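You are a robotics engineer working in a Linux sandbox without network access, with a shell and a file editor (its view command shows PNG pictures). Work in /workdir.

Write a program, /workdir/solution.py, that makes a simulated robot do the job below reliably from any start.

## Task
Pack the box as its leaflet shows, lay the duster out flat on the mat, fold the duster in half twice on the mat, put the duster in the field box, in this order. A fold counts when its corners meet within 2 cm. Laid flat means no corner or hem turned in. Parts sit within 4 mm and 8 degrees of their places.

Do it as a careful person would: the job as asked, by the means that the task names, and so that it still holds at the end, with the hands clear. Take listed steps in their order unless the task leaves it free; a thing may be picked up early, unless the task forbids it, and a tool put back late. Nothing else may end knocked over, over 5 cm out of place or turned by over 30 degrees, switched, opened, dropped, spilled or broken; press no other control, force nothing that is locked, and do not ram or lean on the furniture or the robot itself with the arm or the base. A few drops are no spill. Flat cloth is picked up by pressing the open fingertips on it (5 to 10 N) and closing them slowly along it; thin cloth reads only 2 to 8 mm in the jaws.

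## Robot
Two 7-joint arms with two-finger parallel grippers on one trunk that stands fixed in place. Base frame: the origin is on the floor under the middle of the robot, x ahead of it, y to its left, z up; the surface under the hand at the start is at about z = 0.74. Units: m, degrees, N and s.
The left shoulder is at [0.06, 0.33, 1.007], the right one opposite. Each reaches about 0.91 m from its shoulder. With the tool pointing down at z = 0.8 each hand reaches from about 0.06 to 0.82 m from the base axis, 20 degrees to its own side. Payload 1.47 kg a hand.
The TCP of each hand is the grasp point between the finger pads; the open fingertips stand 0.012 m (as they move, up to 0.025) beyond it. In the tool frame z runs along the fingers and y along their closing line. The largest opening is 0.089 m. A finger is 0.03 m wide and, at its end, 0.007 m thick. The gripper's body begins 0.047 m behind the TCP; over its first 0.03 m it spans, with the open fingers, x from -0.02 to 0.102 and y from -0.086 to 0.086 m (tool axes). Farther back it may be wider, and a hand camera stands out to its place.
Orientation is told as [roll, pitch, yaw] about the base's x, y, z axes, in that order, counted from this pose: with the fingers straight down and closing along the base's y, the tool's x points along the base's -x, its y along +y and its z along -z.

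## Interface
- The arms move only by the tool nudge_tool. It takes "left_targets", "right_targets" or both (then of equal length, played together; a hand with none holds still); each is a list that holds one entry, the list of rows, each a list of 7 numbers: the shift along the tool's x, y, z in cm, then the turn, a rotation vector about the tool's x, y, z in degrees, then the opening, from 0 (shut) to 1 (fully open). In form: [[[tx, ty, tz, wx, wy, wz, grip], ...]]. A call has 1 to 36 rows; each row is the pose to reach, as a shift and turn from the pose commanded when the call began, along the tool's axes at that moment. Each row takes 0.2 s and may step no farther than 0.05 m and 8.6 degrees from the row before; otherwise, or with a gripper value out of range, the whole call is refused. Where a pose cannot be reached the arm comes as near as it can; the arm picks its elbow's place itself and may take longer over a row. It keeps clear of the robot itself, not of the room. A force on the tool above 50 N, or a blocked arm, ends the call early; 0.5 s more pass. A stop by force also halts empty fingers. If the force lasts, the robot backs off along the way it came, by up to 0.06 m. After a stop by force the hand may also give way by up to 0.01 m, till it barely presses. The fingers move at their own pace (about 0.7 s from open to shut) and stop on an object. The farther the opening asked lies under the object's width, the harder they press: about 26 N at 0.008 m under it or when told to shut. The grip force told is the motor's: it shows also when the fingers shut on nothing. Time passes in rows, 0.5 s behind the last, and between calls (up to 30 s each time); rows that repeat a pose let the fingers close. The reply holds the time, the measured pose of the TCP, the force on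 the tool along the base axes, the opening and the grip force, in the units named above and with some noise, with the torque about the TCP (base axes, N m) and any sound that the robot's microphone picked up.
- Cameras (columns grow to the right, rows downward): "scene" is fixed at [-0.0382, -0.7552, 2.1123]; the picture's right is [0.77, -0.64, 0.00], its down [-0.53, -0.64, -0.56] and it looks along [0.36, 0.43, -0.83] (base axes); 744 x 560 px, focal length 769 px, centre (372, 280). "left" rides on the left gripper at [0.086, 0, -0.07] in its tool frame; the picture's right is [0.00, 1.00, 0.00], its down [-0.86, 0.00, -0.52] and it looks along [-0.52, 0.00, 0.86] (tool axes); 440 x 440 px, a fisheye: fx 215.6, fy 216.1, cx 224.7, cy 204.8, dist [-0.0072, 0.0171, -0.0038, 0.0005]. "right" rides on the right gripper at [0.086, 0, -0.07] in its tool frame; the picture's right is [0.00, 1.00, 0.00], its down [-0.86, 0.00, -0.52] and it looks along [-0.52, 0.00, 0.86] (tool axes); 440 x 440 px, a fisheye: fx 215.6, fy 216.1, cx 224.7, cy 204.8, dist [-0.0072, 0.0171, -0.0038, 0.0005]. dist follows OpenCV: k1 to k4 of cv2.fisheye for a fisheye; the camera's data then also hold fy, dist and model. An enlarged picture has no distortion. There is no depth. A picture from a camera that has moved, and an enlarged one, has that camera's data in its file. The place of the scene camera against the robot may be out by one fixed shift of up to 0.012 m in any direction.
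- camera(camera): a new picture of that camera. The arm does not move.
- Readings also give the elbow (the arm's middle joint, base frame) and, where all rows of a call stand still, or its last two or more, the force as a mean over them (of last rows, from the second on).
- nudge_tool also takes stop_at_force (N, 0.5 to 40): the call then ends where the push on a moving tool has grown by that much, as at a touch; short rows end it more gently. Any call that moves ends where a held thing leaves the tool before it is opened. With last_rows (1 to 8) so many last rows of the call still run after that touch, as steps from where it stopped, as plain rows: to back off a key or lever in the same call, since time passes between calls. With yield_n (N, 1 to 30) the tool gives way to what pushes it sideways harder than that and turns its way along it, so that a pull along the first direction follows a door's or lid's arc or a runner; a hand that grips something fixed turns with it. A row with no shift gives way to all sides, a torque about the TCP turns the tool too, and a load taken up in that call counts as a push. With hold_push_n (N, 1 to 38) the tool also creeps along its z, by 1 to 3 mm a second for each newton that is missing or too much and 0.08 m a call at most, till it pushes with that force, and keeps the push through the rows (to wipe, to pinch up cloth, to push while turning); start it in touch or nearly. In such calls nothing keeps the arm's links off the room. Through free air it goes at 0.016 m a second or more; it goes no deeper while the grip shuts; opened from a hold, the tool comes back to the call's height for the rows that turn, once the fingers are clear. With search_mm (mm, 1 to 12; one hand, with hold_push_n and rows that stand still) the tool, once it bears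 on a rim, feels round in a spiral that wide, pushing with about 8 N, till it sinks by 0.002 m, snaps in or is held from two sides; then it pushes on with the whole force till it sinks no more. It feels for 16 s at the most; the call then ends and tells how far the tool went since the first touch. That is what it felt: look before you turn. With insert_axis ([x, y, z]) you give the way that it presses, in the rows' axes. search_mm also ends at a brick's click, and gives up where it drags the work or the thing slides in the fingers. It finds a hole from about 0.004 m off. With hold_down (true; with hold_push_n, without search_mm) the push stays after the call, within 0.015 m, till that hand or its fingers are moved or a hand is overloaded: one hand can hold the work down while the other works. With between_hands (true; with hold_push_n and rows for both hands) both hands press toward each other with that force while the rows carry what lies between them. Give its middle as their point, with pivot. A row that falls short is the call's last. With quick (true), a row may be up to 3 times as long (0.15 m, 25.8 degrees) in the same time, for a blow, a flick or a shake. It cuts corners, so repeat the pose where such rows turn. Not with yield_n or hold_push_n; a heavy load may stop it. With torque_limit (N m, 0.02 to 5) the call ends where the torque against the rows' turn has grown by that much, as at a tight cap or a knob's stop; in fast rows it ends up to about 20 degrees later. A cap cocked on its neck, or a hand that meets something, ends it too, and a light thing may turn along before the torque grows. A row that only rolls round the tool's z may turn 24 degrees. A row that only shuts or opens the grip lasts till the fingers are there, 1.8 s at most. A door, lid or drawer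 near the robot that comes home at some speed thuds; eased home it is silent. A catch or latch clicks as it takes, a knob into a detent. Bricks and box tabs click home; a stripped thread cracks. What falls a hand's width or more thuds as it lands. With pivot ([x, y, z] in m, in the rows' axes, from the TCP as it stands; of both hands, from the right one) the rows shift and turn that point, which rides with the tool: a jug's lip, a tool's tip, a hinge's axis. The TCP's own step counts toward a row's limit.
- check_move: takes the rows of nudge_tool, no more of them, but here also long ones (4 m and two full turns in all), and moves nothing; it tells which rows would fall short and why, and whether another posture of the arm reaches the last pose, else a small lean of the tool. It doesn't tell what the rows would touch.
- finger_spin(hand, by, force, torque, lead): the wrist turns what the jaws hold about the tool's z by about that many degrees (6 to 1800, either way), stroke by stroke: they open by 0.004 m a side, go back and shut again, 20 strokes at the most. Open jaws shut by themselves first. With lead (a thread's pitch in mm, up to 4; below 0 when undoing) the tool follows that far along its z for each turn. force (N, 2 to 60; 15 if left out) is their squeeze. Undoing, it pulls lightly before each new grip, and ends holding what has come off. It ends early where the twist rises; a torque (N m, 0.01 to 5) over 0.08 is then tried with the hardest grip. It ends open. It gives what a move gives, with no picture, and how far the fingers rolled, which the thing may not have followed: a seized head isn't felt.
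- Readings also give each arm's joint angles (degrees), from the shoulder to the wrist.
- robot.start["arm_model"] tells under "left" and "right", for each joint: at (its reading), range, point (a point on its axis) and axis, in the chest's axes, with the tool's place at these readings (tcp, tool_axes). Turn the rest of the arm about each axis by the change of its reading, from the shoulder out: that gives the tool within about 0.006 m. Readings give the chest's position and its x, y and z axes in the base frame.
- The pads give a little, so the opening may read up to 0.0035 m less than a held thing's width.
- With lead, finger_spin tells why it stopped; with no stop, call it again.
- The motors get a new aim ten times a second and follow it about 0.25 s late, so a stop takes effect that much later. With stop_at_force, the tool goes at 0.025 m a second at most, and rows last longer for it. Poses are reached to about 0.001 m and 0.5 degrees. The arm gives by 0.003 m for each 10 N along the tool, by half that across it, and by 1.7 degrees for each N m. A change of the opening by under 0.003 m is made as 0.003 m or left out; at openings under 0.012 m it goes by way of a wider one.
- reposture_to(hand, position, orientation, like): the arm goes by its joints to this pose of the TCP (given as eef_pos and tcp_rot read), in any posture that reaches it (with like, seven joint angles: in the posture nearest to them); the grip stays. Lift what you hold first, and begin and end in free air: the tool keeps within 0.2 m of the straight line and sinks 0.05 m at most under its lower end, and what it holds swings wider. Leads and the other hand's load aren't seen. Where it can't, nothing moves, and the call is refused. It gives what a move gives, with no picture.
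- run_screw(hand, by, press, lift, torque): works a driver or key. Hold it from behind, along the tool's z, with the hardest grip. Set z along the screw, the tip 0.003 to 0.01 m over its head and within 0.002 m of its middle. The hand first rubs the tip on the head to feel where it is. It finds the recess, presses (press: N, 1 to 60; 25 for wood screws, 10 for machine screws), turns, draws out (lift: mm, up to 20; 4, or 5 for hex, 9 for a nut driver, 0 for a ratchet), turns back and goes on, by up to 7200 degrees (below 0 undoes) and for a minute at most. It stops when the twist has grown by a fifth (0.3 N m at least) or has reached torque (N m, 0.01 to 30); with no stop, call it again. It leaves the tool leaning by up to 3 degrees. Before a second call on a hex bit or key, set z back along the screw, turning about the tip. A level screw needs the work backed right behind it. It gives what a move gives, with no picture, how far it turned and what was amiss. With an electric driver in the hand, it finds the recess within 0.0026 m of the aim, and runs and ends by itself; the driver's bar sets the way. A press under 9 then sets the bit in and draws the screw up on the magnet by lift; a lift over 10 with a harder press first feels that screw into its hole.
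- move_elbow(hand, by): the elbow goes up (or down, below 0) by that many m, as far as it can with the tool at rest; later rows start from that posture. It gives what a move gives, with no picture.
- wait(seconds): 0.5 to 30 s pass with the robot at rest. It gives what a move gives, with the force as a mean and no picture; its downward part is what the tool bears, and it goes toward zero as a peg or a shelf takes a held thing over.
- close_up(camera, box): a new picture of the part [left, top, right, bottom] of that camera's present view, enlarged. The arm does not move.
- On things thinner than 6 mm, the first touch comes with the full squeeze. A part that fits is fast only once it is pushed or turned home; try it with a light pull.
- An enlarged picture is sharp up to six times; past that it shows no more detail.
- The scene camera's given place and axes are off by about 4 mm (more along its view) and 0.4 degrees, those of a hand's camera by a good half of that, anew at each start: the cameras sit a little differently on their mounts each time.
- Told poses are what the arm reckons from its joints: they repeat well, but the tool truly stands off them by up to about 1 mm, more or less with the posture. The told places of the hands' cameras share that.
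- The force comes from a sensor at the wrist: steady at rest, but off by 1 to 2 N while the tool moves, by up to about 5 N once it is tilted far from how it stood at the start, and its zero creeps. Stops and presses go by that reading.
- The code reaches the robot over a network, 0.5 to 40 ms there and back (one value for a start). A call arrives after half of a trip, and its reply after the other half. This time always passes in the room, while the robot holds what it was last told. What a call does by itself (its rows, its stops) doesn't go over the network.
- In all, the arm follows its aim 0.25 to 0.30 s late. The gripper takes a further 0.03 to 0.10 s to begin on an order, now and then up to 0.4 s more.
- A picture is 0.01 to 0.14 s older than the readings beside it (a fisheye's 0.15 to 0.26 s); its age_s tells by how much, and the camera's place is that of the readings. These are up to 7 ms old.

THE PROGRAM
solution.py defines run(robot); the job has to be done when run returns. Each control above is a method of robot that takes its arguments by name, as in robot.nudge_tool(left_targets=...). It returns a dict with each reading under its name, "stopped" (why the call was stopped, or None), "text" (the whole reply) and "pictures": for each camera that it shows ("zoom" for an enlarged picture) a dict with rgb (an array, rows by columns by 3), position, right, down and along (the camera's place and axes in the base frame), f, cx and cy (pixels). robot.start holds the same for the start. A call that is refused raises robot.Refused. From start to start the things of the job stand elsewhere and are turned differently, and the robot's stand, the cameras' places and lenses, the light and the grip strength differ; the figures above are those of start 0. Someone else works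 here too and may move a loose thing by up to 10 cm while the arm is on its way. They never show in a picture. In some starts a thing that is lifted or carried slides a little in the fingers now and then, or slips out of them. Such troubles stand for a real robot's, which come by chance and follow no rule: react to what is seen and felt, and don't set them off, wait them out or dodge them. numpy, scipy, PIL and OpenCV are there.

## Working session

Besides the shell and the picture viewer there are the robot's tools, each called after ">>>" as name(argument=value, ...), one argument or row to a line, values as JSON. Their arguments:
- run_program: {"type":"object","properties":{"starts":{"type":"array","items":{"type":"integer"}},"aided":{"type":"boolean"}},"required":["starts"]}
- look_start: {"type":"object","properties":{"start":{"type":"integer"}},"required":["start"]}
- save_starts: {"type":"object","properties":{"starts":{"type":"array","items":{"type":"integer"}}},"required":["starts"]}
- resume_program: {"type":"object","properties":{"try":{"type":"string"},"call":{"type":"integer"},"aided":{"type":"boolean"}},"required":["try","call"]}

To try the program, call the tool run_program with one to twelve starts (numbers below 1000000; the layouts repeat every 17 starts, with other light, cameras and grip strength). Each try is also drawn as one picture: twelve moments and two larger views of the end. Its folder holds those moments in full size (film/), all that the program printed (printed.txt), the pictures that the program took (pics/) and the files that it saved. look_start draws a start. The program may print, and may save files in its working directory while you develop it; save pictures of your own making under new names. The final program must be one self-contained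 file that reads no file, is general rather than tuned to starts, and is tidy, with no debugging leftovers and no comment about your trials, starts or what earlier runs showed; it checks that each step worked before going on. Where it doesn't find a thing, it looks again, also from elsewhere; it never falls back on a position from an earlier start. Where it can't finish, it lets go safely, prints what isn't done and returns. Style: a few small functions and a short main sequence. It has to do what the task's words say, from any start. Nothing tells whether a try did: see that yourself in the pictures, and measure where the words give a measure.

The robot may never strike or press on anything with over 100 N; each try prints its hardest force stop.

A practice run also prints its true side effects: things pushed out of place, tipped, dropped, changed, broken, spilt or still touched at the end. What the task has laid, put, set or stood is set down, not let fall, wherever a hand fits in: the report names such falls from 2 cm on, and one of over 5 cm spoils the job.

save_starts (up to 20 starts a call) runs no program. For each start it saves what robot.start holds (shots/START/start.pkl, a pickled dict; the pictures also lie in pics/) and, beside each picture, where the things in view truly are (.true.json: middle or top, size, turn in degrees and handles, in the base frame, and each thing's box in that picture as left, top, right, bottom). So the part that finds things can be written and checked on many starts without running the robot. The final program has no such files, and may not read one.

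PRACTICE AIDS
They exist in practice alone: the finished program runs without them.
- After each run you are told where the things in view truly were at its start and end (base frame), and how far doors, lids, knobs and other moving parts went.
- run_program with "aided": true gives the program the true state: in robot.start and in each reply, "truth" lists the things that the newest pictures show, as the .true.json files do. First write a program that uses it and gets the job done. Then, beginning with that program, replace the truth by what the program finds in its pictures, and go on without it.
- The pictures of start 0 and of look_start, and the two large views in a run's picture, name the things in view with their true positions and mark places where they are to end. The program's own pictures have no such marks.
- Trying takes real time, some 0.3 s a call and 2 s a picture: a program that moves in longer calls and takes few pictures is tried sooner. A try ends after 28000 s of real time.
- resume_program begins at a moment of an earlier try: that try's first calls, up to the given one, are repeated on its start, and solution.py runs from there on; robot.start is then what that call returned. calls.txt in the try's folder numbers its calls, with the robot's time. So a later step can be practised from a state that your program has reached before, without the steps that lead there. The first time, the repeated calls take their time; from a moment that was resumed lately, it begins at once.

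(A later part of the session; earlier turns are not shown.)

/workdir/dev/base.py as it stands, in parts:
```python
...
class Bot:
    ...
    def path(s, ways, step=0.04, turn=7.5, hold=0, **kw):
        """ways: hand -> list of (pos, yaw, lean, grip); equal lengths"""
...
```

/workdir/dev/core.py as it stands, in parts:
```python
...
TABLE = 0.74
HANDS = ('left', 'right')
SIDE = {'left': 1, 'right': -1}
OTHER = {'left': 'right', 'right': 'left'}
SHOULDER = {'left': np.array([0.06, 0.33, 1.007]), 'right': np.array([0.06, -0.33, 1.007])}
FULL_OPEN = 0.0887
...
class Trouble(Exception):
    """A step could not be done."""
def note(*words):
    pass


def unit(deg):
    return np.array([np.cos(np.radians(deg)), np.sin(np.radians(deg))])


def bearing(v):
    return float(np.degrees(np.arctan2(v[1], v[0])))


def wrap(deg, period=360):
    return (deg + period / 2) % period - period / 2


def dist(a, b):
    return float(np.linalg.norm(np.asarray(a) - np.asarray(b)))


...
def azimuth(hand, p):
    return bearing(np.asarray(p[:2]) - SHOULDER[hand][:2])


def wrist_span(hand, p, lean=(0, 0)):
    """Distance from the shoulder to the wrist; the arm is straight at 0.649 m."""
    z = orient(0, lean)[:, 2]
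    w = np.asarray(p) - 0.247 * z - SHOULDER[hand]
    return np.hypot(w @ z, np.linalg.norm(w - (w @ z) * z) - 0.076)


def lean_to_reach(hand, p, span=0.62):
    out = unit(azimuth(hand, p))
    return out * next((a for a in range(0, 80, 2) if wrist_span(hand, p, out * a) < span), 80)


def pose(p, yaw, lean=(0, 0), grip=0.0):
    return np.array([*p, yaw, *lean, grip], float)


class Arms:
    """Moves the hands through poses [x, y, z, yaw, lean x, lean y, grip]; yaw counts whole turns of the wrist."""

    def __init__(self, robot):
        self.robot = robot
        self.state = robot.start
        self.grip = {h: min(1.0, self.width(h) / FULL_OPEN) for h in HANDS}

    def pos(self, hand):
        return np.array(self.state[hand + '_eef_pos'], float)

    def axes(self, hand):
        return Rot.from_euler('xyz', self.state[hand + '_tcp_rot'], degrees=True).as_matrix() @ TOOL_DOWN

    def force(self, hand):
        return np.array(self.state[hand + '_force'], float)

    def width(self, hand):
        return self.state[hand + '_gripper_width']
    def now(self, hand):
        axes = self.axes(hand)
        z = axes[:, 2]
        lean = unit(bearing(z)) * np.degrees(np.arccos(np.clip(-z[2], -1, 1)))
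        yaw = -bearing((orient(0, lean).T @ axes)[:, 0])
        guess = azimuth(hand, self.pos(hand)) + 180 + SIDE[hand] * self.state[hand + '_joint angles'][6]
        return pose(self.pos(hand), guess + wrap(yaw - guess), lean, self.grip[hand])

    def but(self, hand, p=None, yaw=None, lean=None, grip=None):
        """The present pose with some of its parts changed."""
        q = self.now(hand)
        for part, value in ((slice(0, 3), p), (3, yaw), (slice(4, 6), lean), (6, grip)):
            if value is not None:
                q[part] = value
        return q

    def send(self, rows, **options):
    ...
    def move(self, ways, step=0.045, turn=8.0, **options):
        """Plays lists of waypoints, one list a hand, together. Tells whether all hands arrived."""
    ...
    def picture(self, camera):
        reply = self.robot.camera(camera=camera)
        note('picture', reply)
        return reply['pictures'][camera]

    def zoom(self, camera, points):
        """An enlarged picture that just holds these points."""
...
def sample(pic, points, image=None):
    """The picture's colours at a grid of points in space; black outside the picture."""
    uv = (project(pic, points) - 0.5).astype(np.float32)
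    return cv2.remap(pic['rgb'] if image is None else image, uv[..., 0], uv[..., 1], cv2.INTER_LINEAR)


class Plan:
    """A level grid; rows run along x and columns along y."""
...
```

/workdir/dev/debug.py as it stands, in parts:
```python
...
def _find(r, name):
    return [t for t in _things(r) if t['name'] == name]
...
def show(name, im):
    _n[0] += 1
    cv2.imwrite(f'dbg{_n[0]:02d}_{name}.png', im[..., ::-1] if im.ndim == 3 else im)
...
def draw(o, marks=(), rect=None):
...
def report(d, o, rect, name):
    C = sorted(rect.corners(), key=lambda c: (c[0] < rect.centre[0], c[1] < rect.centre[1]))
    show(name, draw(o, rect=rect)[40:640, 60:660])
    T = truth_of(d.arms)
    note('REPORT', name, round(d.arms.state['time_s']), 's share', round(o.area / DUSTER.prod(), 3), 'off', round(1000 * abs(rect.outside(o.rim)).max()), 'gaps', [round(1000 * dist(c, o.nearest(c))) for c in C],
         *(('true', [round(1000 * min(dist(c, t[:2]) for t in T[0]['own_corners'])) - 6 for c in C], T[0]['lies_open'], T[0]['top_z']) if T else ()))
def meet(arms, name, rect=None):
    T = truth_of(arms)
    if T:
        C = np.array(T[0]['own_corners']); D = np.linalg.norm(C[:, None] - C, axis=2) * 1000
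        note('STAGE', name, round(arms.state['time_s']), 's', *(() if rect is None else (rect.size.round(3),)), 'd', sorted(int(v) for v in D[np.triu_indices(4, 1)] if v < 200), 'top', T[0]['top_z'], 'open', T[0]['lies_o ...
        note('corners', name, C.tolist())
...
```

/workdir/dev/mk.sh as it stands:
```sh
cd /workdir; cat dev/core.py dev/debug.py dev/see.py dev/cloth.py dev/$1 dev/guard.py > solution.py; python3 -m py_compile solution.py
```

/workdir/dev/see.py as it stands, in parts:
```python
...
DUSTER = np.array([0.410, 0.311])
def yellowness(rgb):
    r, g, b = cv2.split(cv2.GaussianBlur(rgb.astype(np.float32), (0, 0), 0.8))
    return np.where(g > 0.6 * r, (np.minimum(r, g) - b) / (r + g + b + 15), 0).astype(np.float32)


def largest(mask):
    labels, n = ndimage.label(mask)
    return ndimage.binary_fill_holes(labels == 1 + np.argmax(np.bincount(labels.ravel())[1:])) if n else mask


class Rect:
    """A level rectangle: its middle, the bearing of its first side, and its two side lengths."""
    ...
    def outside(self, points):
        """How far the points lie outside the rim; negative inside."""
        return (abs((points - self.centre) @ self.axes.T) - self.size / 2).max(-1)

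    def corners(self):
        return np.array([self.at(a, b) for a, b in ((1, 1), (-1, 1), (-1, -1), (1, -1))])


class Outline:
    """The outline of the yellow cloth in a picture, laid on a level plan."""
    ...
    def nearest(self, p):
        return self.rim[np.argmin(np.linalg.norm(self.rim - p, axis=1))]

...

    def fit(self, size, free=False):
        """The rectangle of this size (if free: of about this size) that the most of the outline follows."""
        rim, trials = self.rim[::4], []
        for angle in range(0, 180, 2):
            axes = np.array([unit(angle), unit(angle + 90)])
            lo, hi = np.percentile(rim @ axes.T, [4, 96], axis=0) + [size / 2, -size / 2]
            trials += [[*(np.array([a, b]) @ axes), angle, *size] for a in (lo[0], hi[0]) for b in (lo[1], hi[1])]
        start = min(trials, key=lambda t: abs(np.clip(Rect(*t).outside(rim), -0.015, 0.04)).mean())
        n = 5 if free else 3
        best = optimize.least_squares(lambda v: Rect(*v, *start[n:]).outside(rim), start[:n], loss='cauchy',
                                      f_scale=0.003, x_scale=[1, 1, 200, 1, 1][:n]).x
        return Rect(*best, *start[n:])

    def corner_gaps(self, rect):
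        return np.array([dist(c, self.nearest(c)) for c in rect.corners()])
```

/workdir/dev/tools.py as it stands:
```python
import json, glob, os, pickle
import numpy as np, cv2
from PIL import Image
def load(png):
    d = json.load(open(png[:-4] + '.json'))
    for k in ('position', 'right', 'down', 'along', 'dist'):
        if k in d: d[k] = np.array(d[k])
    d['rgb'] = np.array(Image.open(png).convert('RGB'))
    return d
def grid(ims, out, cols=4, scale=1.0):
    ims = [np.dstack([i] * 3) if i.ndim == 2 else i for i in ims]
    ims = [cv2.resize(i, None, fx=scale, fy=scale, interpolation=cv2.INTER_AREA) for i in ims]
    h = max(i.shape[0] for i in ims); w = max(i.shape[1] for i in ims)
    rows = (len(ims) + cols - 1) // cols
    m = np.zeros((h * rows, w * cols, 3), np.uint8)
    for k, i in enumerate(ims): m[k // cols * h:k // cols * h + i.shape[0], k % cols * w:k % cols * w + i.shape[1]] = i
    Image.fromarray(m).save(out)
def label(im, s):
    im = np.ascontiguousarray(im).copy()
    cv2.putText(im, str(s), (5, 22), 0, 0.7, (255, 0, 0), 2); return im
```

```bash
cd /workdir; cat > dev/dataset.py <<'E'
import sys,glob,re,pickle,ast
sys.path.insert(0,'/workdir/dev')
from tools import *
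exec(open('/workdir/dev/core.py').read()); exec(open('/workdir/dev/see.py').read())
def outline(f):
    pic=load(f); my=round((pic['position'][1]-0.064)/0.05)*0.05+0.024
    plan=Plan([0.512,my],(0.33,0.36),TABLE+0.004)
    return Outline(pic,plan,plan.points[...,1]>my-0.312)
def build(runs):
    out=[]
    for run in runs:
        for d in sorted(glob.glob(f'/workdir/runs/{run}_start*')):
            fs=sorted(glob.glob(d+'/pics/*zoom.png'),key=lambda f:int(f.split('/')[-1].split('_')[0]))
            T=[np.array(ast.literal_eval(m)) for m in re.findall(r'TRUTH (\[\[.*?\]\])',open(d+'/log.txt').read())]
            prev=-9
            for f in fs:
                j=json.load(open(f[:-4]+'.json')); n=int(f.split('/')[-1].split('_')[0])
                if abs(j['position'][2]-1.19)<0.012 and abs(j['position'][0]-0.502)<0.008 and j['right'][0]>0.9:
                    if n>prev+2:
                        o=outline(f)
                        if o.area/DUSTER.prod()>0.45:
                            mid=lambda t: dist(t[:,:2].mean(0),o.centre)+0.3*np.sort([dist(c[:2],o.nearest(c[:2])) for c in t])[:3].sum()*3
                            out.append((f,min(T,key=mid) if T else None))
                    prev=n
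    return out
if __name__=='__main__':
    D=build(sys.argv[1:]); print(len(D)); pickle.dump(D,open('/workdir/tmp/surveys.pkl','wb'))
E
python3 dev/dataset.py 018 019 020
cat > dev/ev_side.py <<'E'
import sys; sys.path.insert(0,'/workdir/dev')
from dataset import *
def sides(o):
    """Pairs of tips that may be the ends of a side, as (cost, first, second, length)."""
    tips=[(int(np.argmin(np.linalg.norm(o.rim-p,axis=1))),p,a) for p,_,a in o.tips(widest=150)]
    wide=o.bends(70) if hasattr(o,'bends') else None
    out=[]
    for i,p,a in tips:
        for j,q,b in tips:
            d=dist(p,q)
            if not 0.22<d<0.44: continue
            edge=np.roll(o.rim,-i,0)[:(j-i)%len(o.rim)]
            n=unit(bearing(q-p)-90)
            bow=(edge-p)@n
            if bow.max()>0.06: continue
            size=DUSTER[int(d<0.335)]
            cost=abs(d-size)+0.5*bow.max()-0.3*bow.min()+0.0006*(abs(a-92)+abs(b-92))
            out.append((cost,p,q,size))
    return sorted(out,key=lambda s:s[0])
D=pickle.load(open('/workdir/tmp/surveys.pkl','rb'))
ims=[]
for f,t in D:
    o=outline(f); sh=o.area/DUSTER.prod()
    if sh>0.97: continue
    im=o.image.copy(); px=lambda p: tuple(int(v) for v in ((np.asarray(p[:2])-o.plan.origin)/o.plan.res)[::-1])
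    S=sides(o)
    if t is not None:
        for c in t: cv2.circle(im,px(c),6,(0,0,255),-1)
    for k,s in enumerate(S[:2]): cv2.line(im,px(s[1]),px(s[2]),((255,0,0),(0,255,0))[k],4-2*k)
    ims.append(label(im[::-1,::-1][40:640,60:660],f"{f.split('/')[3][1:3]}_{f.split('/')[3][9:]} sh{sh:.2f} "+' '.join(f'{s[0]*1000:.0f}' for s in S[:3])))
print(len(ims))
grid(ims[:40],'/workdir/tmp/m.png',8,0.41); grid(ims[40:] or ims[:1],'/workdir/tmp/m2.png',8,0.41)
E
python3 dev/ev_side.py
```

```text
138
109
```

View /workdir/tmp/m.png

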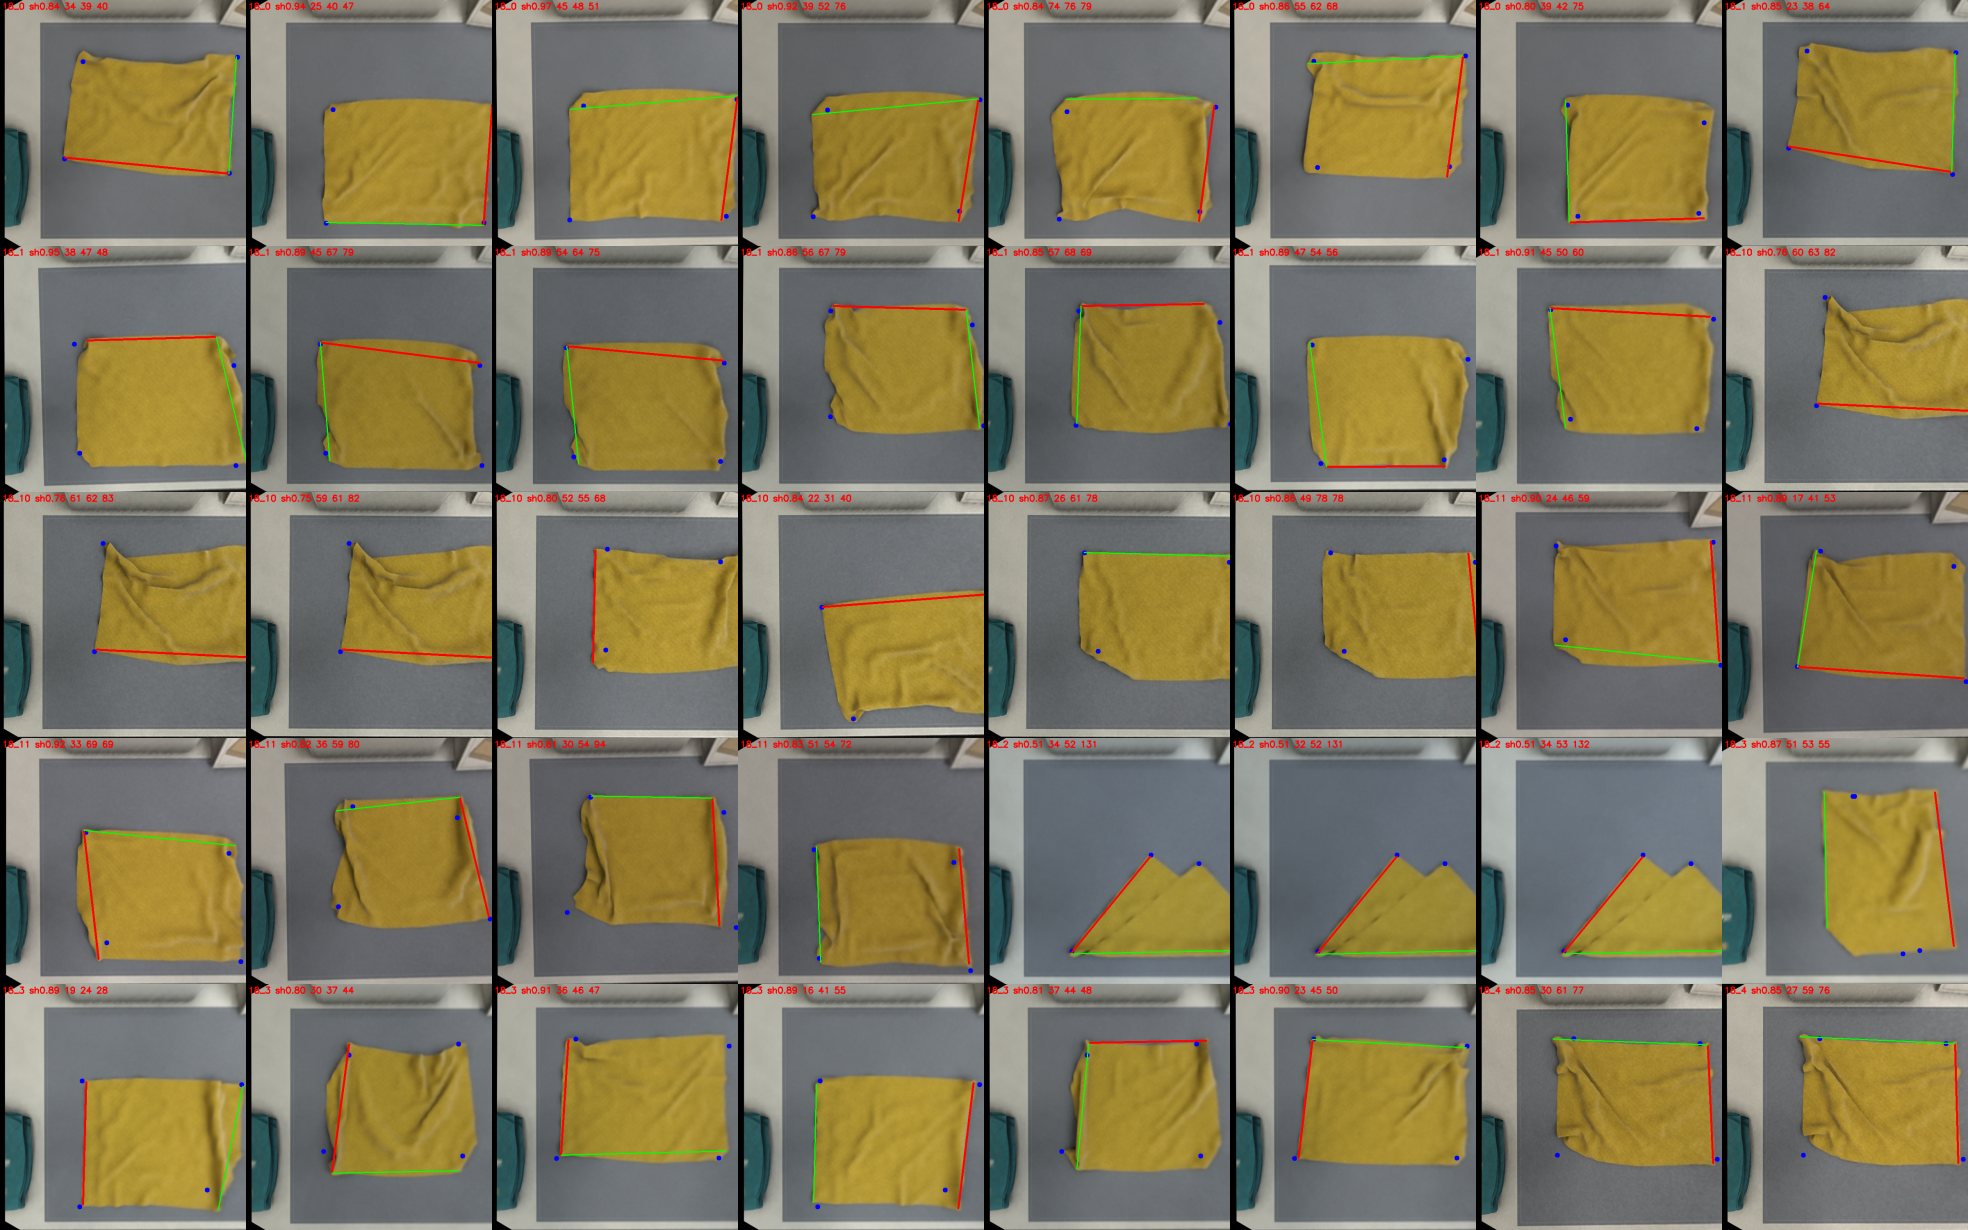

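```bash
cd /workdir; sed -i 's/^grid(ims\[:40\].*/grid(ims[-40:],"\/workdir\/tmp\/m.png",8,0.41)/' dev/ev_side.py; python3 dev/ev_side.py
```

```text
109
```

View /workdir/tmp/m.png

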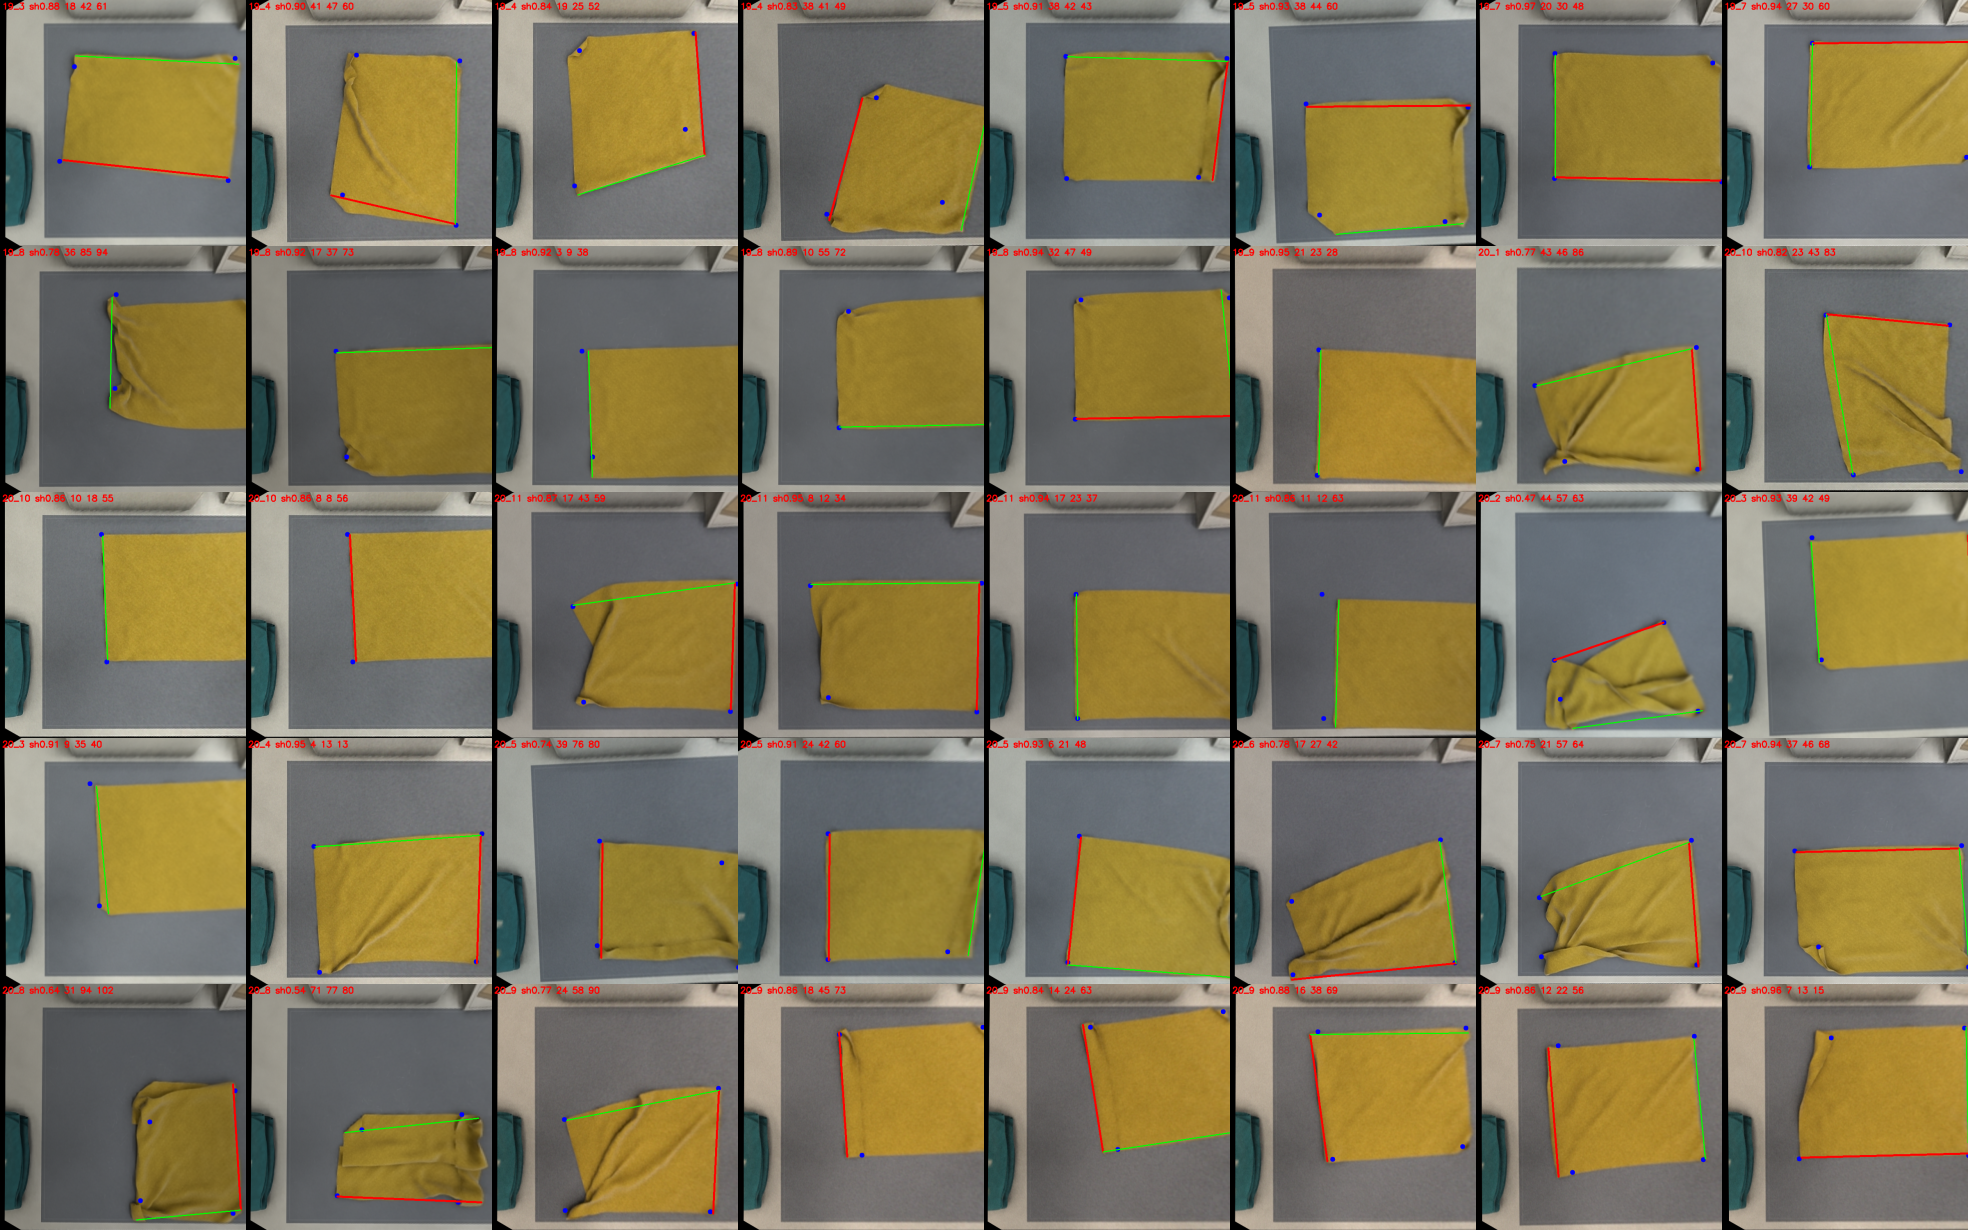

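```bash
cd /workdir; cp dev/cloth.py dev/cloth_020.py
python3 - <<'E'
s=open('dev/core.py').read()
s=s.replace('''def lean_to_reach(hand, p, span=0.62):
    out = unit(azimuth(hand, p))
    return out * next((a for a in range(0, 80, 2) if wrist_span(hand, p, out * a) < span), 80)


def pose(p, yaw, lean=(0, 0), grip=0.0):
    return np.array([*p, yaw, *lean, grip], float)
''','''def pose(p, yaw, lean=(0, 0), grip=0.0):
    return np.array([*p, yaw, *lean, grip], float)


def reaching(hand, p, yaw, grip=0.0):
    """A pose that leans as much as the arm needs: outward when far away, inward when high and close to the shoulder."""
    out = unit(azimuth(hand, p))
    far = next((a for a in range(0, 80, 2) if wrist_span(hand, p, out * a) < 0.63), 80)
    close = np.clip(200 * (0.38 - dist(p[:2], SHOULDER[hand][:2])), 0, 25) * np.clip((p[2] - 0.8) / 0.15, 0, 1)
    return pose(p, yaw, out * (far or -close), grip)


def wrist_turn(hand, p, yaw):
    """How far the last joint stands from its middle; it ends at about 170 degrees."""
    return abs(yaw - azimuth(hand, p) - 180)


def hull(q):
    """Level corners of the gripper's body and camera at a pose."""
    shape = np.array([[-0.025, 0.088], [0.03, 0.088], [0.105, 0.03], [0.105, -0.03], [0.03, -0.088], [-0.025, -0.088]])
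    return q[:2] + shape @ [-unit(q[3]), unit(q[3] + 90)]
''')
open('dev/core.py','w').write(s)
s=open('dev/see.py').read()
s=s.replace('''    def fit(self, size''','''    def sides(self):
        """Pairs of tips that may end a side of the cloth, as (flaw, first tip, second tip, full length), counterclockwise."""
        tips = [(np.argmin(np.linalg.norm(self.rim - p, axis=1)), p, angle) for p, _, angle in self.tips(widest=150)]
        for (i, p, a), (j, q, b) in itertools.permutations(tips, 2):
            bow = (np.roll(self.rim, -i, 0)[:(j - i) % len(self.rim)] - p) @ unit(bearing(q - p) - 90)
            if 0.24 < dist(p, q) < 0.44 and bow.max() < 0.06:
                length = DUSTER[int(dist(p, q) < 0.335)]
                yield abs(dist(p, q) - length) + 0.5 * bow.max() - 0.3 * bow.min() + 0.0006 * (abs(a - 92) + abs(b - 92)), p, q, length

    def fit(self, size''')
open('dev/see.py','w').write(s)
E
sed -i '1i import itertools\n' dev/core.py
cat > dev/cloth.py <<'E'


# ---------------------------------------------------------------- handling the duster

LOW = TABLE + 0.024                 # height of the TCP with the shut fingertips on the table
UP = np.array([0, 0, 1, 0, 0, 0, 0.0])
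ONE_LAYER, TWO_LAYERS = 0.0014, 0.0024


def square(centre, half, z=TABLE):
    return [[centre[0] + a * half[0], centre[1] + b * half[1], z] for a in (-1, 0, 1) for b in (-1, 0, 1)]


def retreat(opening):
    """How far the fingertips draw back as they open."""
    return 0.013 * opening ** 3


class Nip:
    """A pinch that shuts on a point, along a heading. If it pushes, the finger ahead stands still and the other does the way."""

    def __init__(self, point, heading, yaw, opening=0.5, push=False, leans=(0, 0)):
        self.point, self.heading, self.opening, self.push, self.leans = point, heading, opening, push, leans
        self.yaw = yaw + wrap(heading + 90 - yaw, 180)

    def at(self, shut):
        lean = np.interp(shut, np.linspace(0, 1, len(self.leans)), self.leans)
        opening = self.opening * (1 - shut)
        back = self.push * opening * FULL_OPEN / 2 + (LOW - TABLE) * np.radians(lean)
        return pose([*(self.point - back * unit(self.heading)), LOW + 0.003 - retreat(opening)], self.yaw, lean * unit(self.heading), opening)


def tip_nip(tip, heading, yaw, depth=0.037, opening=0.5, leans=(0, 0)):
    """Pushes a tip of the cloth up against the finger that stands `depth` behind it."""
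    return Nip(tip + depth * unit(heading), heading, yaw, opening, True, leans)


class Duster:
    def __init__(self, arms, mat):
        self.arms, self.mat = arms, np.asarray(mat)
        self.y = max(0.03, mat[1] - 0.025)
        self.plan = Plan(self.mat + [0.03, 0], (0.33, 0.36), TABLE + 0.004)
        self.allowed = self.plan.points[..., 1] > mat[1] - 0.312

    # ---- looking

    def parked(self, hand):
        return pose([0.42, self.mat[1] + 0.38 * SIDE[hand], 1.02], 180, grip=1)

    def viewpoint(self, hand, centre, height, yaw=None):
        yaw = 180 + 90 * SIDE[hand] if yaw is None else yaw
        return reaching(hand, [*(centre - 0.04 * unit(yaw)), height], yaw, 1)

    def look(self, hand, centre, half):
        return Outline(self.arms.zoom(hand, square(centre, half)), self.plan, self.allowed)

    def survey(self, centre=None, half=(0.29, 0.31), height=1.12, yaw=None):
        centre = self.mat + [0.02, 0] if centre is None else centre
        self.arms.move({'left': [self.viewpoint('left', centre, height, yaw)], 'right': [self.parked('right')]}, quick=True)
        return self.look('left', centre, half)

    def measure(self, centre, size):
        """The duster's rectangle, as the mean of two opposite views in which the camera's errors cancel, and how far its outline strays."""
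        half = [np.hypot(*size) / 2 + 0.02] * 2
        turns = (90, 270) if self.arms.now('left')[3] < 180 else (270, 90)
        views = [self.survey(centre, half, 0.9 + size[0] / 2, yaw) for yaw in turns]
        a, b = (view.fit(size, free=True) for view in views)
        stray = min(abs(rect.outside(view.rim)).max() for rect, view in zip((a, b), views))
        show('measure', draw(views[1], rect=b))  # debug
        note('measure', a.centre, b.centre, a.size, b.size, a.angle, b.angle, 'gaps', views[1].corner_gaps(b), 'stray', stray)  # debug
        return Rect(*(a.centre + b.centre) / 2, a.angle + wrap(b.angle - a.angle, 180) / 2, *(a.size + b.size) / 2), stray

    def hang_length(self, holder):
        arms = self.arms
        top = arms.pos(holder) + (LOW - TABLE) * arms.axes(holder)[:, 2]
        pic = arms.picture(OTHER[holder])
        across = unit(bearing(top - pic['position']) + 90)
        u, z = np.meshgrid(np.arange(-0.13, 0.13, 0.002), np.arange(top[2], TABLE - 0.06, -0.002))
        points = np.dstack([top[0] + u * across[0], top[1] + u * across[1], z])
        mask = largest(sample(pic, points, yellowness(pic['rgb'])) > 0.13)
        return max(0.22, top[2] - z[mask].min(initial=top[2]))

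    # ---- pinching, carrying and letting go

    def in_reach(self, hand, q):
        """Whether the hand can work in this pose, clear of its own shoulder and of what stands round the mat."""
        body = hull(q) - self.mat
        by_the_parts = body[:, 0].min() < 0.04 and body[:, 0].max() > -0.05
        return (q[0] > 0.215 and abs(q[1] - self.mat[1]) < 0.29 and body[:, 0].max() < 0.285
                and not (by_the_parts and body[:, 1].min() < -0.325)
                and dist(q[:2], SHOULDER[hand][:2]) > 0.24 and wrist_span(hand, [*q[:2], 0.86]) < 0.645)

    def carry(self, ways, holders, **options):
        arrived = self.arms.move(ways, **options)
        if any(self.arms.width(h) < 0.0008 for h in holders):
            raise Trouble('the duster slipped')
        if not arrived and 'stop_at_force' not in options:
            raise Trouble('a hand was stopped on its way')

    def lift_off(self, hands):
        self.arms.move({h: [self.arms.now(h) + 0.09 * UP] for h in hands})

    def touch(self, poses, force):
        if not all(self.in_reach(h, q) for h, q in poses.items()):
            raise Trouble('the place is out of reach')
        self.carry({h: [q + 0.09 * UP] for h, q in poses.items()}, (), quick=True)
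        self.carry({h: [q + 0.02 * UP, q] for h, q in poses.items()}, ())
        self.arms.send({h: [q] * 4 for h, q in poses.items()}, hold_push_n=force)

    def rub(self, nips, stages, force):
        """Works the fingers along the cloth under a light press."""
        sunk = {h: self.arms.pos(h)[2] - nip.at(round(stages[0]))[2] for h, nip in nips.items()}
        self.arms.send({h: [nip.at(t) + [*(0.0006 * (i % 2) * (not nip.push) * unit(nip.yaw)), sunk[h], 0, 0, 0, 0] for i, t in enumerate(stages)]
                        for h, nip in nips.items()}, hold_push_n=force)

    def pinch(self, nips, force=6):
        """Pinches the cloth; tells which hands came up empty."""
        self.touch({h: nip.at(0) for h, nip in nips.items()}, force)
        self.rub(nips, np.r_[np.linspace(0.1, 1, 10), 1], force)
        note('widths', {h: self.arms.width(h) for h in nips})  # debug
        return [h for h in nips if self.arms.width(h) < ONE_LAYER]

    def unpinch(self, nips):
        """Lets go by the reverse of the pinch, which draws the pleat flat again."""
        self.arms.send({h: [nip.at(1)] * 4 for h, nip in nips.items()}, hold_push_n=5)
        self.rub(nips, np.linspace(0.85, 0, 8), 5)
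        self.lift_off(nips)

    def take(self, hands, find):
        """Pinches the tips that find(hand) names as (point, inward heading, yaw), trying deeper after a miss."""
        for depth, opening, force in ((0.037, 0.5, 6), (0.042, 0.55, 10), (0.055, 0.5, 8)):
            hands = self.pinch({h: tip_nip(*find(h), depth, opening) for h in hands}, force)
            if not hands:
                return
            self.arms.move({h: [self.arms.now(h) + 0.03 * UP] for h in hands})
        raise Trouble('the pinch does not take')

    def release(self, hands, gap=0.17):
        arms = self.arms
        arms.move({h: [arms.but(h, grip=arms.width(h) / FULL_OPEN + gap)] for h in hands})
        arms.move({h: [arms.now(h) + 0.09 * UP] for h in hands}, step=0.03)

    def plough(self, outward, hover):
        """Lets go of corners: opens outward under a light press, then strokes the pleat out just above the cloth."""
        arms = self.arms
        arms.send({h: [arms.now(h) - 0.004 * UP] * 4 for h in outward}, hold_push_n=3)
        arms.send({h: [arms.now(h) + [*(unit(b) * t * FULL_OPEN / 2), -retreat(t), 0, 0, 0, t] for t in (0.1, 0.17, 0.25, 0.32, 0.4, 0.4)]
                   for h, b in outward.items()}, hold_push_n=3)
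        strokes = {h: arms.now(h) + hover * UP for h in outward}
        for h, q in strokes.items():
            ends = (q + [*(d * unit(outward[h])), 0, 0, 0, 0, 0] for d in (0.055, 0.045, 0.035, 0.025, 0.015))
            strokes[h] = [q, next((end for end in ends if self.in_reach(h, end)), q)]
        arms.move(strokes, step=0.007)
        self.lift_off(outward)

    def let_go(self):
        """Sets down whatever the hands still hold."""
        arms = self.arms
        full = [h for h in HANDS if arms.grip[h] < 0.05 and arms.width(h) > 0.0008]
        for h in set(HANDS) - set(full):
            arms.move({h: [arms.but(h, [*arms.pos(h)[:2], max(arms.pos(h)[2], 0.95)], grip=0.5), self.parked(h)]})
        if full:
            arms.move({h: [arms.but(h, [0.45, self.y + 0.11 * SIDE[h], LOW + 0.02], lean=(0, 0))] for h in full})
            self.release(full)

    def pair(self, legs, width, yaws):
        """Ways for both hands, `width` apart, through legs of (middle, height, bearing of their line)."""
        return {h: [reaching(h, [*(middle + SIDE[h] * width / 2 * unit(line)), LOW + height], yaws[h]) for middle, height, line in legs]
                for h in HANDS}

    def hoist(self, middle, height, line, yaws):
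        """Lifts the cloth as it lies between the hands, and carries it to hang at this place; returns their distance."""
        left, right = (self.arms.now(h) for h in HANDS)
        width, was = dist(left[:2], right[:2]) + 0.003, line + wrap(bearing(left - right) - line)
        first = np.clip((left + right)[:2] / 2, [0.33, self.y - 0.1], [0.58, self.y + 0.1])
        ways = {h: [] for h in HANDS}
        for t in np.linspace(0, 1, 2 + int(abs(line - was) / 12)):
            turned = {h: q[3] + (yaws[h] - q[3]) * t for h, q in zip(HANDS, (left, right))}
            for h, way in self.pair([(first + (middle - first) * t, height, was + (line - was) * t)], width, turned).items():
                ways[h] += way
        self.carry(ways, HANDS, step=0.035)
        return width

    def stretch(self, middle, height, span, yaws):
        """Hangs the cloth from both hands and pulls it taut from about this span; returns the true span."""
        place = [(middle, height, 90)]
        self.carry(self.pair(place, span - 0.03, yaws), HANDS, step=0.04)
        self.carry(self.pair(place, span + 0.07, yaws), HANDS, step=0.003, stop_at_force=2.0)
        note('stretched', round(span, 3), round(dist(self.arms.pos('left'), self.arms.pos('right')), 3))  # debug
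        return dist(self.arms.pos('left')[:2], self.arms.pos('right')[:2]) - 0.006

    def lay(self, start, end, hang, width, yaws, line=90):
        """Lowers the hanging cloth while drawing it out on the mat."""
        way = unit(bearing(end - start))
        self.carry(self.pair([(start, hang + 0.005, line), (start + 0.06 * way, hang - 0.025, line),
                              (end - 0.035 * way, 0.02, line), (end, 0.005, line)], width, yaws), HANDS, step=0.025)

    def runway(self, hang):
        """The near and the far end of the hands' way when they lay out cloth that hangs this long."""
        return np.array([np.interp(hang, (0.29, 0.38), (0.31, 0.245)), self.y]), np.array([0.65, self.y])

    # ---- laying out flat

    def grab(self, outline, middle):
        """Takes the duster with one hand, by a tip or in its middle."""
        spots = [(p + 0.025 * unit(heading), angle * 0.001 - dist(p, outline.centre) + 5 * max(0, p[0] - 0.64))
                 for p, heading, angle in outline.tips(widest=170)] + [(outline.centre, -1 if middle else 1)]
        choices = [(cost + 0.2 * wrist_span(h, [*p, 0.87]), h, Nip(p, 0, 180 + 20 * SIDE[h], 0.6)) for p, cost in spots for h in HANDS]
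        choices = [c for c in choices if self.in_reach(c[1], c[2].at(0))]
        if not choices:
            raise Trouble('the duster lies out of reach')
        _, hand, nip = min(choices, key=lambda c: c[0])
        show('heap', draw(outline, [nip.point]))  # debug
        self.arms.move({OTHER[hand]: [self.parked(OTHER[hand])]}, quick=True)
        if self.pinch({hand: nip}, 8):
            raise Trouble('the pinch does not take')
        return hand

    def trail(self, holder):
        """Hangs the duster from one hand, draws its lowest tip out on the mat and takes that with the other hand."""
        arms, picker, s = self.arms, OTHER[holder], SIDE[holder]
        top = np.array([0.46, self.mat[1] - 0.06 * s, 1.29])
        watch = pose([0.45, self.mat[1] - 0.36 * s, 1.04], 180 - 90 * s, (0, 28 * s), 1)
        self.carry({holder: [reaching(holder, (arms.pos(holder) + top) / 2, arms.now(holder)[3]), reaching(holder, top, 180)],
                    picker: [watch]}, [holder])
        length = self.hang_length(holder)
        note('hang', length)  # debug
        a = [0.46, top[1], min(top[2], LOW + length + 0.03)]
        b = [0.46, self.mat[1] + 0.25 * s, max(LOW + length - 0.15, 0.8)]
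        view = self.viewpoint(picker, np.array([0.46, self.mat[1] - 0.14 * s]), 1.04)
        self.carry({holder: [reaching(holder, p, 180) for p in (a, b)], picker: [watch, view]}, [holder], step=0.035)

        def find(_):
            arms.move({picker: [view]}, quick=True)
            o = self.look(picker, [0.46, self.mat[1] + 0.02 * s], (0.17, 0.19))
            end = o.rim[np.argmax(np.linalg.norm(o.rim - b[:2], axis=1) * (s * (o.rim[:, 1] - b[1]) < 0))]
            tip = next((t for t in o.tips() if dist(t[0], end) < 0.02), (end, bearing(b[:2] - end)))
            show('trail', draw(o, [tip[0]]))  # debug
            return tip[0], tip[1], 180
        self.take([picker], find)
        return length

    def third_corner(self):
        """With the cloth laid out double along its diagonal, a corner next to the one that the left hand holds."""
        held = self.arms.pos('left')[:2]
        self.arms.move({'right': [self.viewpoint('right', np.array([0.45, self.y - 0.07]), 1.12)]}, quick=True)
        o = self.look('right', [0.45, self.y], (0.22, 0.27))
        tips = [t for t in o.tips() if t[0][0] > held[0] + 0.1 and 0.24 < dist(t[0], held) < 0.43]
        show('W', draw(o, [t[0] for t in tips]))  # debug
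        if not tips:
            raise Trouble('no third corner shows')
        tip = min(tips, key=lambda t: abs(dist(t[0], held) - 0.375) + 0.0005 * abs(t[2] - 90))
        return tip[0], tip[1], 270

    def unfurl(self, holder):
        """Finds two opposite corners by hanging, then a third, and draws the duster out by the side between them."""
        arms = self.arms
        for enough in (0.475, 0.475, 0.45, 0.43, 0):
            length = self.trail(holder)
            if length > enough:
                break
            self.carry({holder: [arms.but(holder, [*arms.pos(holder)[:2], LOW + 0.03], lean=(0, 0))]}, HANDS)
            self.release([holder])
            holder = OTHER[holder]
        yaws, (near, far) = dict.fromkeys(HANDS, 180), self.runway(0.29)
        self.lay(far, near, 0.24, self.stretch(far, 0.27, length - 0.06, yaws), yaws)
        self.release(['right'], 0.45)
        self.take(['right'], lambda _: self.third_corner())
        span = dist(arms.pos('left')[:2], arms.pos('right')[:2])
        hang, yaws = 0.29 if span > 0.3 else 0.38, {'left': 225, 'right': 315}
        width = self.stretch(far, hang + 0.025, span, yaws)
        # Turning the other face down once lets a half that rides on top fall open.
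        self.carry(self.pair([(near, 0.07, 90), (near + [0.03, 0], hang + 0.04, 90), (far, hang + 0.025, 90)], width, yaws), HANDS, step=0.04)
        self.lay(far, self.runway(hang)[0], hang, width, yaws)
        self.plough({h: 135 * SIDE[h] for h in HANDS}, 0.002)

    def holds(self, outline, flip):
        """Ways to take the duster by a side, as (flaw, {hand: (tip, heading, yaw)}, the hands' turns, hanging length, way of laying)."""
        for flaw, p, q, length in outline.sides():
            facing = wrap(bearing(q - p) - 90)
            near = abs(facing) > 125
            skew = wrap(facing - 180 * near)
            tips, turns = {}, {}
            for h, tip in zip(HANDS, (p, q) if near else (q, p)):
                heading = skew - SIDE[h] * (45 if near else 135)
                turns[h] = flip * SIDE[h] * (90 if near else -90) - skew
                ends = [[x, self.y + SIDE[h] * length / 2] for x in (0.27, 0.65)]
                yaws = [y for y in heading + 90 + 180 * np.arange(-2, 4) if self.in_reach(h, tip_nip(tip, heading, y).at(0))]
                strains = {y: max(wrist_turn(h, tip, y), *(wrist_turn(h, e, y + turns[h]) for e in ends)) for y in yaws}
                if strains and min(strains.values()) < 155:
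                    tips[h] = (tip, heading, min(strains, key=strains.get))
            if len(tips) == 2 and abs(skew) < 110:
                yield flaw, tips, turns, 0.29 if length > 0.35 else 0.38, -1 if near != flip else 1

    def redraw(self, tips, turns, hang, way):
        """Hangs the duster by the two corners of a side and draws it out again."""
        self.take(HANDS, tips.get)
        yaws = {h: self.arms.now(h)[3] + turns[h] for h in HANDS}
        start, end = self.runway(hang)[::way]
        self.lay(start, end, hang, self.hoist(start, hang + 0.03, 90, yaws), yaws)
        self.plough({h: SIDE[h] * (90 - 45 * way) for h in HANDS}, 0.002)

    def iron(self, outline, rect):
        """Sets the shut fingers behind untidy corners, two at a time, and sweeps one finger out over each."""
        arms = self.arms
        for inward in ((135, 45) if rect.centre[0] > 0.46 else (45, 135)):
            poses, sweeps, worst = {}, {}, 0
            for h in HANDS:
                u = unit(wrap(rect.angle, 90) - SIDE[h] * inward)
                corner = min(rect.corners(), key=lambda c: c @ u)
                gap = dist(corner, outline.nearest(corner))
                depth, worst = np.clip(2 * gap + 0.03, 0.075, 0.14), max(worst, gap)
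                for yaw in (180 + 20 * SIDE[h], 180 + 110 * SIDE[h], 180 - 70 * SIDE[h]):
                    end = Nip(corner + 0.03 * u, bearing(u), yaw).at(1)
                    if h not in poses and self.in_reach(h, end) and wrist_turn(h, end, end[3]) < 155:
                        poses[h], sweeps[h] = Nip(corner + depth * u, bearing(u), yaw).at(1), u * (0.03 - depth)
            if poses and (worst > 0.006 or outline.area < 0.985 * DUSTER.prod()):
                self.touch(poses, 4)
                arms.send({h: [arms.now(h) + [*(sweeps[h] * t), -retreat(t), 0, 0, 0, t] for t in np.r_[np.linspace(0.15, 1, 13), 1]]
                           for h in poses}, hold_push_n=4)
                self.lift_off(poses)

    def lay_flat(self, last=None):
        """Works on the duster until it shows its whole outline; returns its rectangle."""
        redraws = 0
        for attempt in range(14):
            try:
                outline = self.survey()
                share = outline.area / DUSTER.prod()
                rect = outline.fit(DUSTER, free=share > 0.96)
                gap, stray = outline.corner_gaps(rect).max(), abs(rect.outside(outline.rim)).max()
                report(self, outline, rect, str(last))  # debug
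                if last != 'misplaced' and share > 0.975 and stray < 0.01 and gap < (0.011 if last == 'ironed' else 0.008):
                    return rect
                if self.arms.state['time_s'] > CAP: break  # debug
                was, last = last, 'failed'
                hold = min(self.holds(outline, redraws % 3 == 2), key=lambda c: c[0], default=None)
                if share > 0.93 and was not in ('ironed', 'misplaced'):
                    self.iron(outline, rect)
                    last = 'ironed'
                elif hold and share > 0.6 and was != 'failed':
                    redraws += 1
                    note('HOLD', round(hold[0], 3), hold[2:])  # debug
                    show('hold', draw(outline, [t[0] for t in hold[1].values()])[40:640, 60:660])  # debug
                    self.redraw(*hold[1:])
                    last = 'redrawn'
                else:
                    self.unfurl(self.grab(outline, attempt % 2))
                    last = 'unfurled'
            except Trouble as trouble:
                note('TROUBLE', trouble)  # debug
                self.let_go()
        raise Trouble('the duster does not lie flat')

    # ---- folding

    def check_fold(self, centre, size):
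        rect, stray = self.measure(centre, size)
        meet(self.arms, 'fold', rect)  # debug
        if stray > 0.018 or (abs(rect.size - size) > 0.016).any():
            raise Trouble('the edges of the fold do not meet')
        return rect

    def first_fold(self, rect):
        """Lifts the duster by both ends of its long middle line and lays the hanging halves down together."""
        for force in (6, 10, 14):
            rect, _ = self.measure(rect.centre, DUSTER)
            line = 55 + wrap(rect.angle - 55, 180)
            # The lower half comes out a little wider: its corner is the one that the second fold curls.
            ends = {h: rect.centre + SIDE[h] * (rect.size[0] / 2 - 0.014) * unit(line) + 0.005 * unit(line - 90) for h in HANDS}
            nips = {h: Nip(ends[h], line + 90, line + 160) for h in HANDS}
            if not self.pinch(nips, force):
                break
            self.unpinch(nips)
        else:
            raise Trouble('the pinch does not take')
        centre, way, yaws = np.array([0.445, max(0.03, self.mat[1] - 0.08)]), unit(100), dict.fromkeys(HANDS, 190)
        start = centre - 0.145 * way
        self.lay(start, centre + 0.06 * way, 0.135, self.hoist(start, 0.16, 10, yaws), yaws, 10)
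        self.release(HANDS)
        return self.check_fold(centre, DUSTER * [1.01, 0.51])

    def second_fold(self, rect):
        """Takes both layers at the strip's near end and lays them on the far end."""
        arms = self.arms
        for depth, opening in ((0.044, 0.58), (0.048, 0.62), (0.054, 0.68)):
            along = wrap(rect.angle, 180)
            near = Rect(*rect.centre, along, *rect.size)
            nips = {'left': tip_nip(near.at(-1, 1) - 0.011 * near.axes[1], along, 270, 0.033),
                    'right': tip_nip(near.at(-1, -1), along + 45, 135, depth, opening, (2, 3, 5))}
            if not self.pinch(nips, 8) and arms.width('right') > TWO_LAYERS:
                break
            self.unpinch(nips)
            rect, _ = self.measure(rect.centre, rect.size)
        else:
            raise Trouble('the pinch does not take both layers')
        ways = {}
        for h, turn in zip(HANDS, (0, -90)):
            q = arms.now(h)
            across = (2 * (rect.centre - nips[h].point) @ near.axes[0] + 0.002) * near.axes[0]
            ways[h] = [pose([*(nips[h].point + t * across), LOW + z], q[3] + turn * np.clip(2 * t - 0.5, 0, 1))
                       for t, z in ((0.04, 0.045), (0.25, 0.11), (0.5, 0.14), (0.75, 0.09), (0.95, 0.03), (1, 0.012))]
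        self.carry(ways, HANDS, step=0.025)
        self.plough({'left': along, 'right': along - 45}, 0.003)
        return self.check_fold(near.at(0.5, 0), DUSTER * 0.51)

    def stow(self, rect, bay):
        arms = self.arms
        along = wrap(rect.angle, 180)
        arms.move({'left': [self.parked('left')]}, quick=True)
        p = rect.centre - (rect.size[0] / 2 - 0.006) * unit(along)
        if self.pinch({'right': Nip(p + 0.024 * unit(along), along, 90, 0.55, True)}, 8):
            raise Trouble('the pinch does not take')
        c = rect.centre + 0.03 * unit(along)
        way = [pose([*(c + dist(c, arms.pos('right')[:2]) * unit(180 + a)), 0.82], 90 + a) for a in np.linspace(along, 90, 7)]
        way += [pose([bay[0], bay[1] + 0.2, 0.84], 180), pose([bay[0], bay[1] + 0.12, 0.85], 180, (10, 0)),
                pose([bay[0], bay[1], 0.83], 180, (10, 0)), pose([bay[0], bay[1] - 0.088, 0.779], 180, (10, 0))]
        self.carry({'right': way}, ['right'], step=0.025)
        self.release(['right'])
        arms.move({'right': [self.viewpoint('right', np.array(bay), 1.0, 90)]}, quick=True)
        show('end', arms.zoom('right', square(bay, (0.14, 0.16)))['rgb'])  # debug
E
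cat > dev/main_cloth.py <<'E'


CAP = 260
def run(robot):
    arms = Arms(robot)
    mat = np.array(_find(robot.start, 'mat')[0]['top'][:2])
    d = Duster(arms, mat)
    rect = d.second_fold(d.first_fold(d.lay_flat()))
    d.stow(rect, [0.343, mat[1] - 0.445])
    meet(arms, 'stowed')
E
cat dev/guard.py; bash dev/mk.sh main_cloth.py; python3 dev/fake.py 15 2>&1 | tail -20
```

```text
_run = run
def run(robot):
    try:
        _run(robot)
    except Exception:
        import traceback
        note(traceback.format_exc())
        print('EXC', traceback.format_exc().strip().split('\n')[-1][:100])
EXC Trouble: the duster does not lie flat
sim 276.50000000000017 calls 147
```

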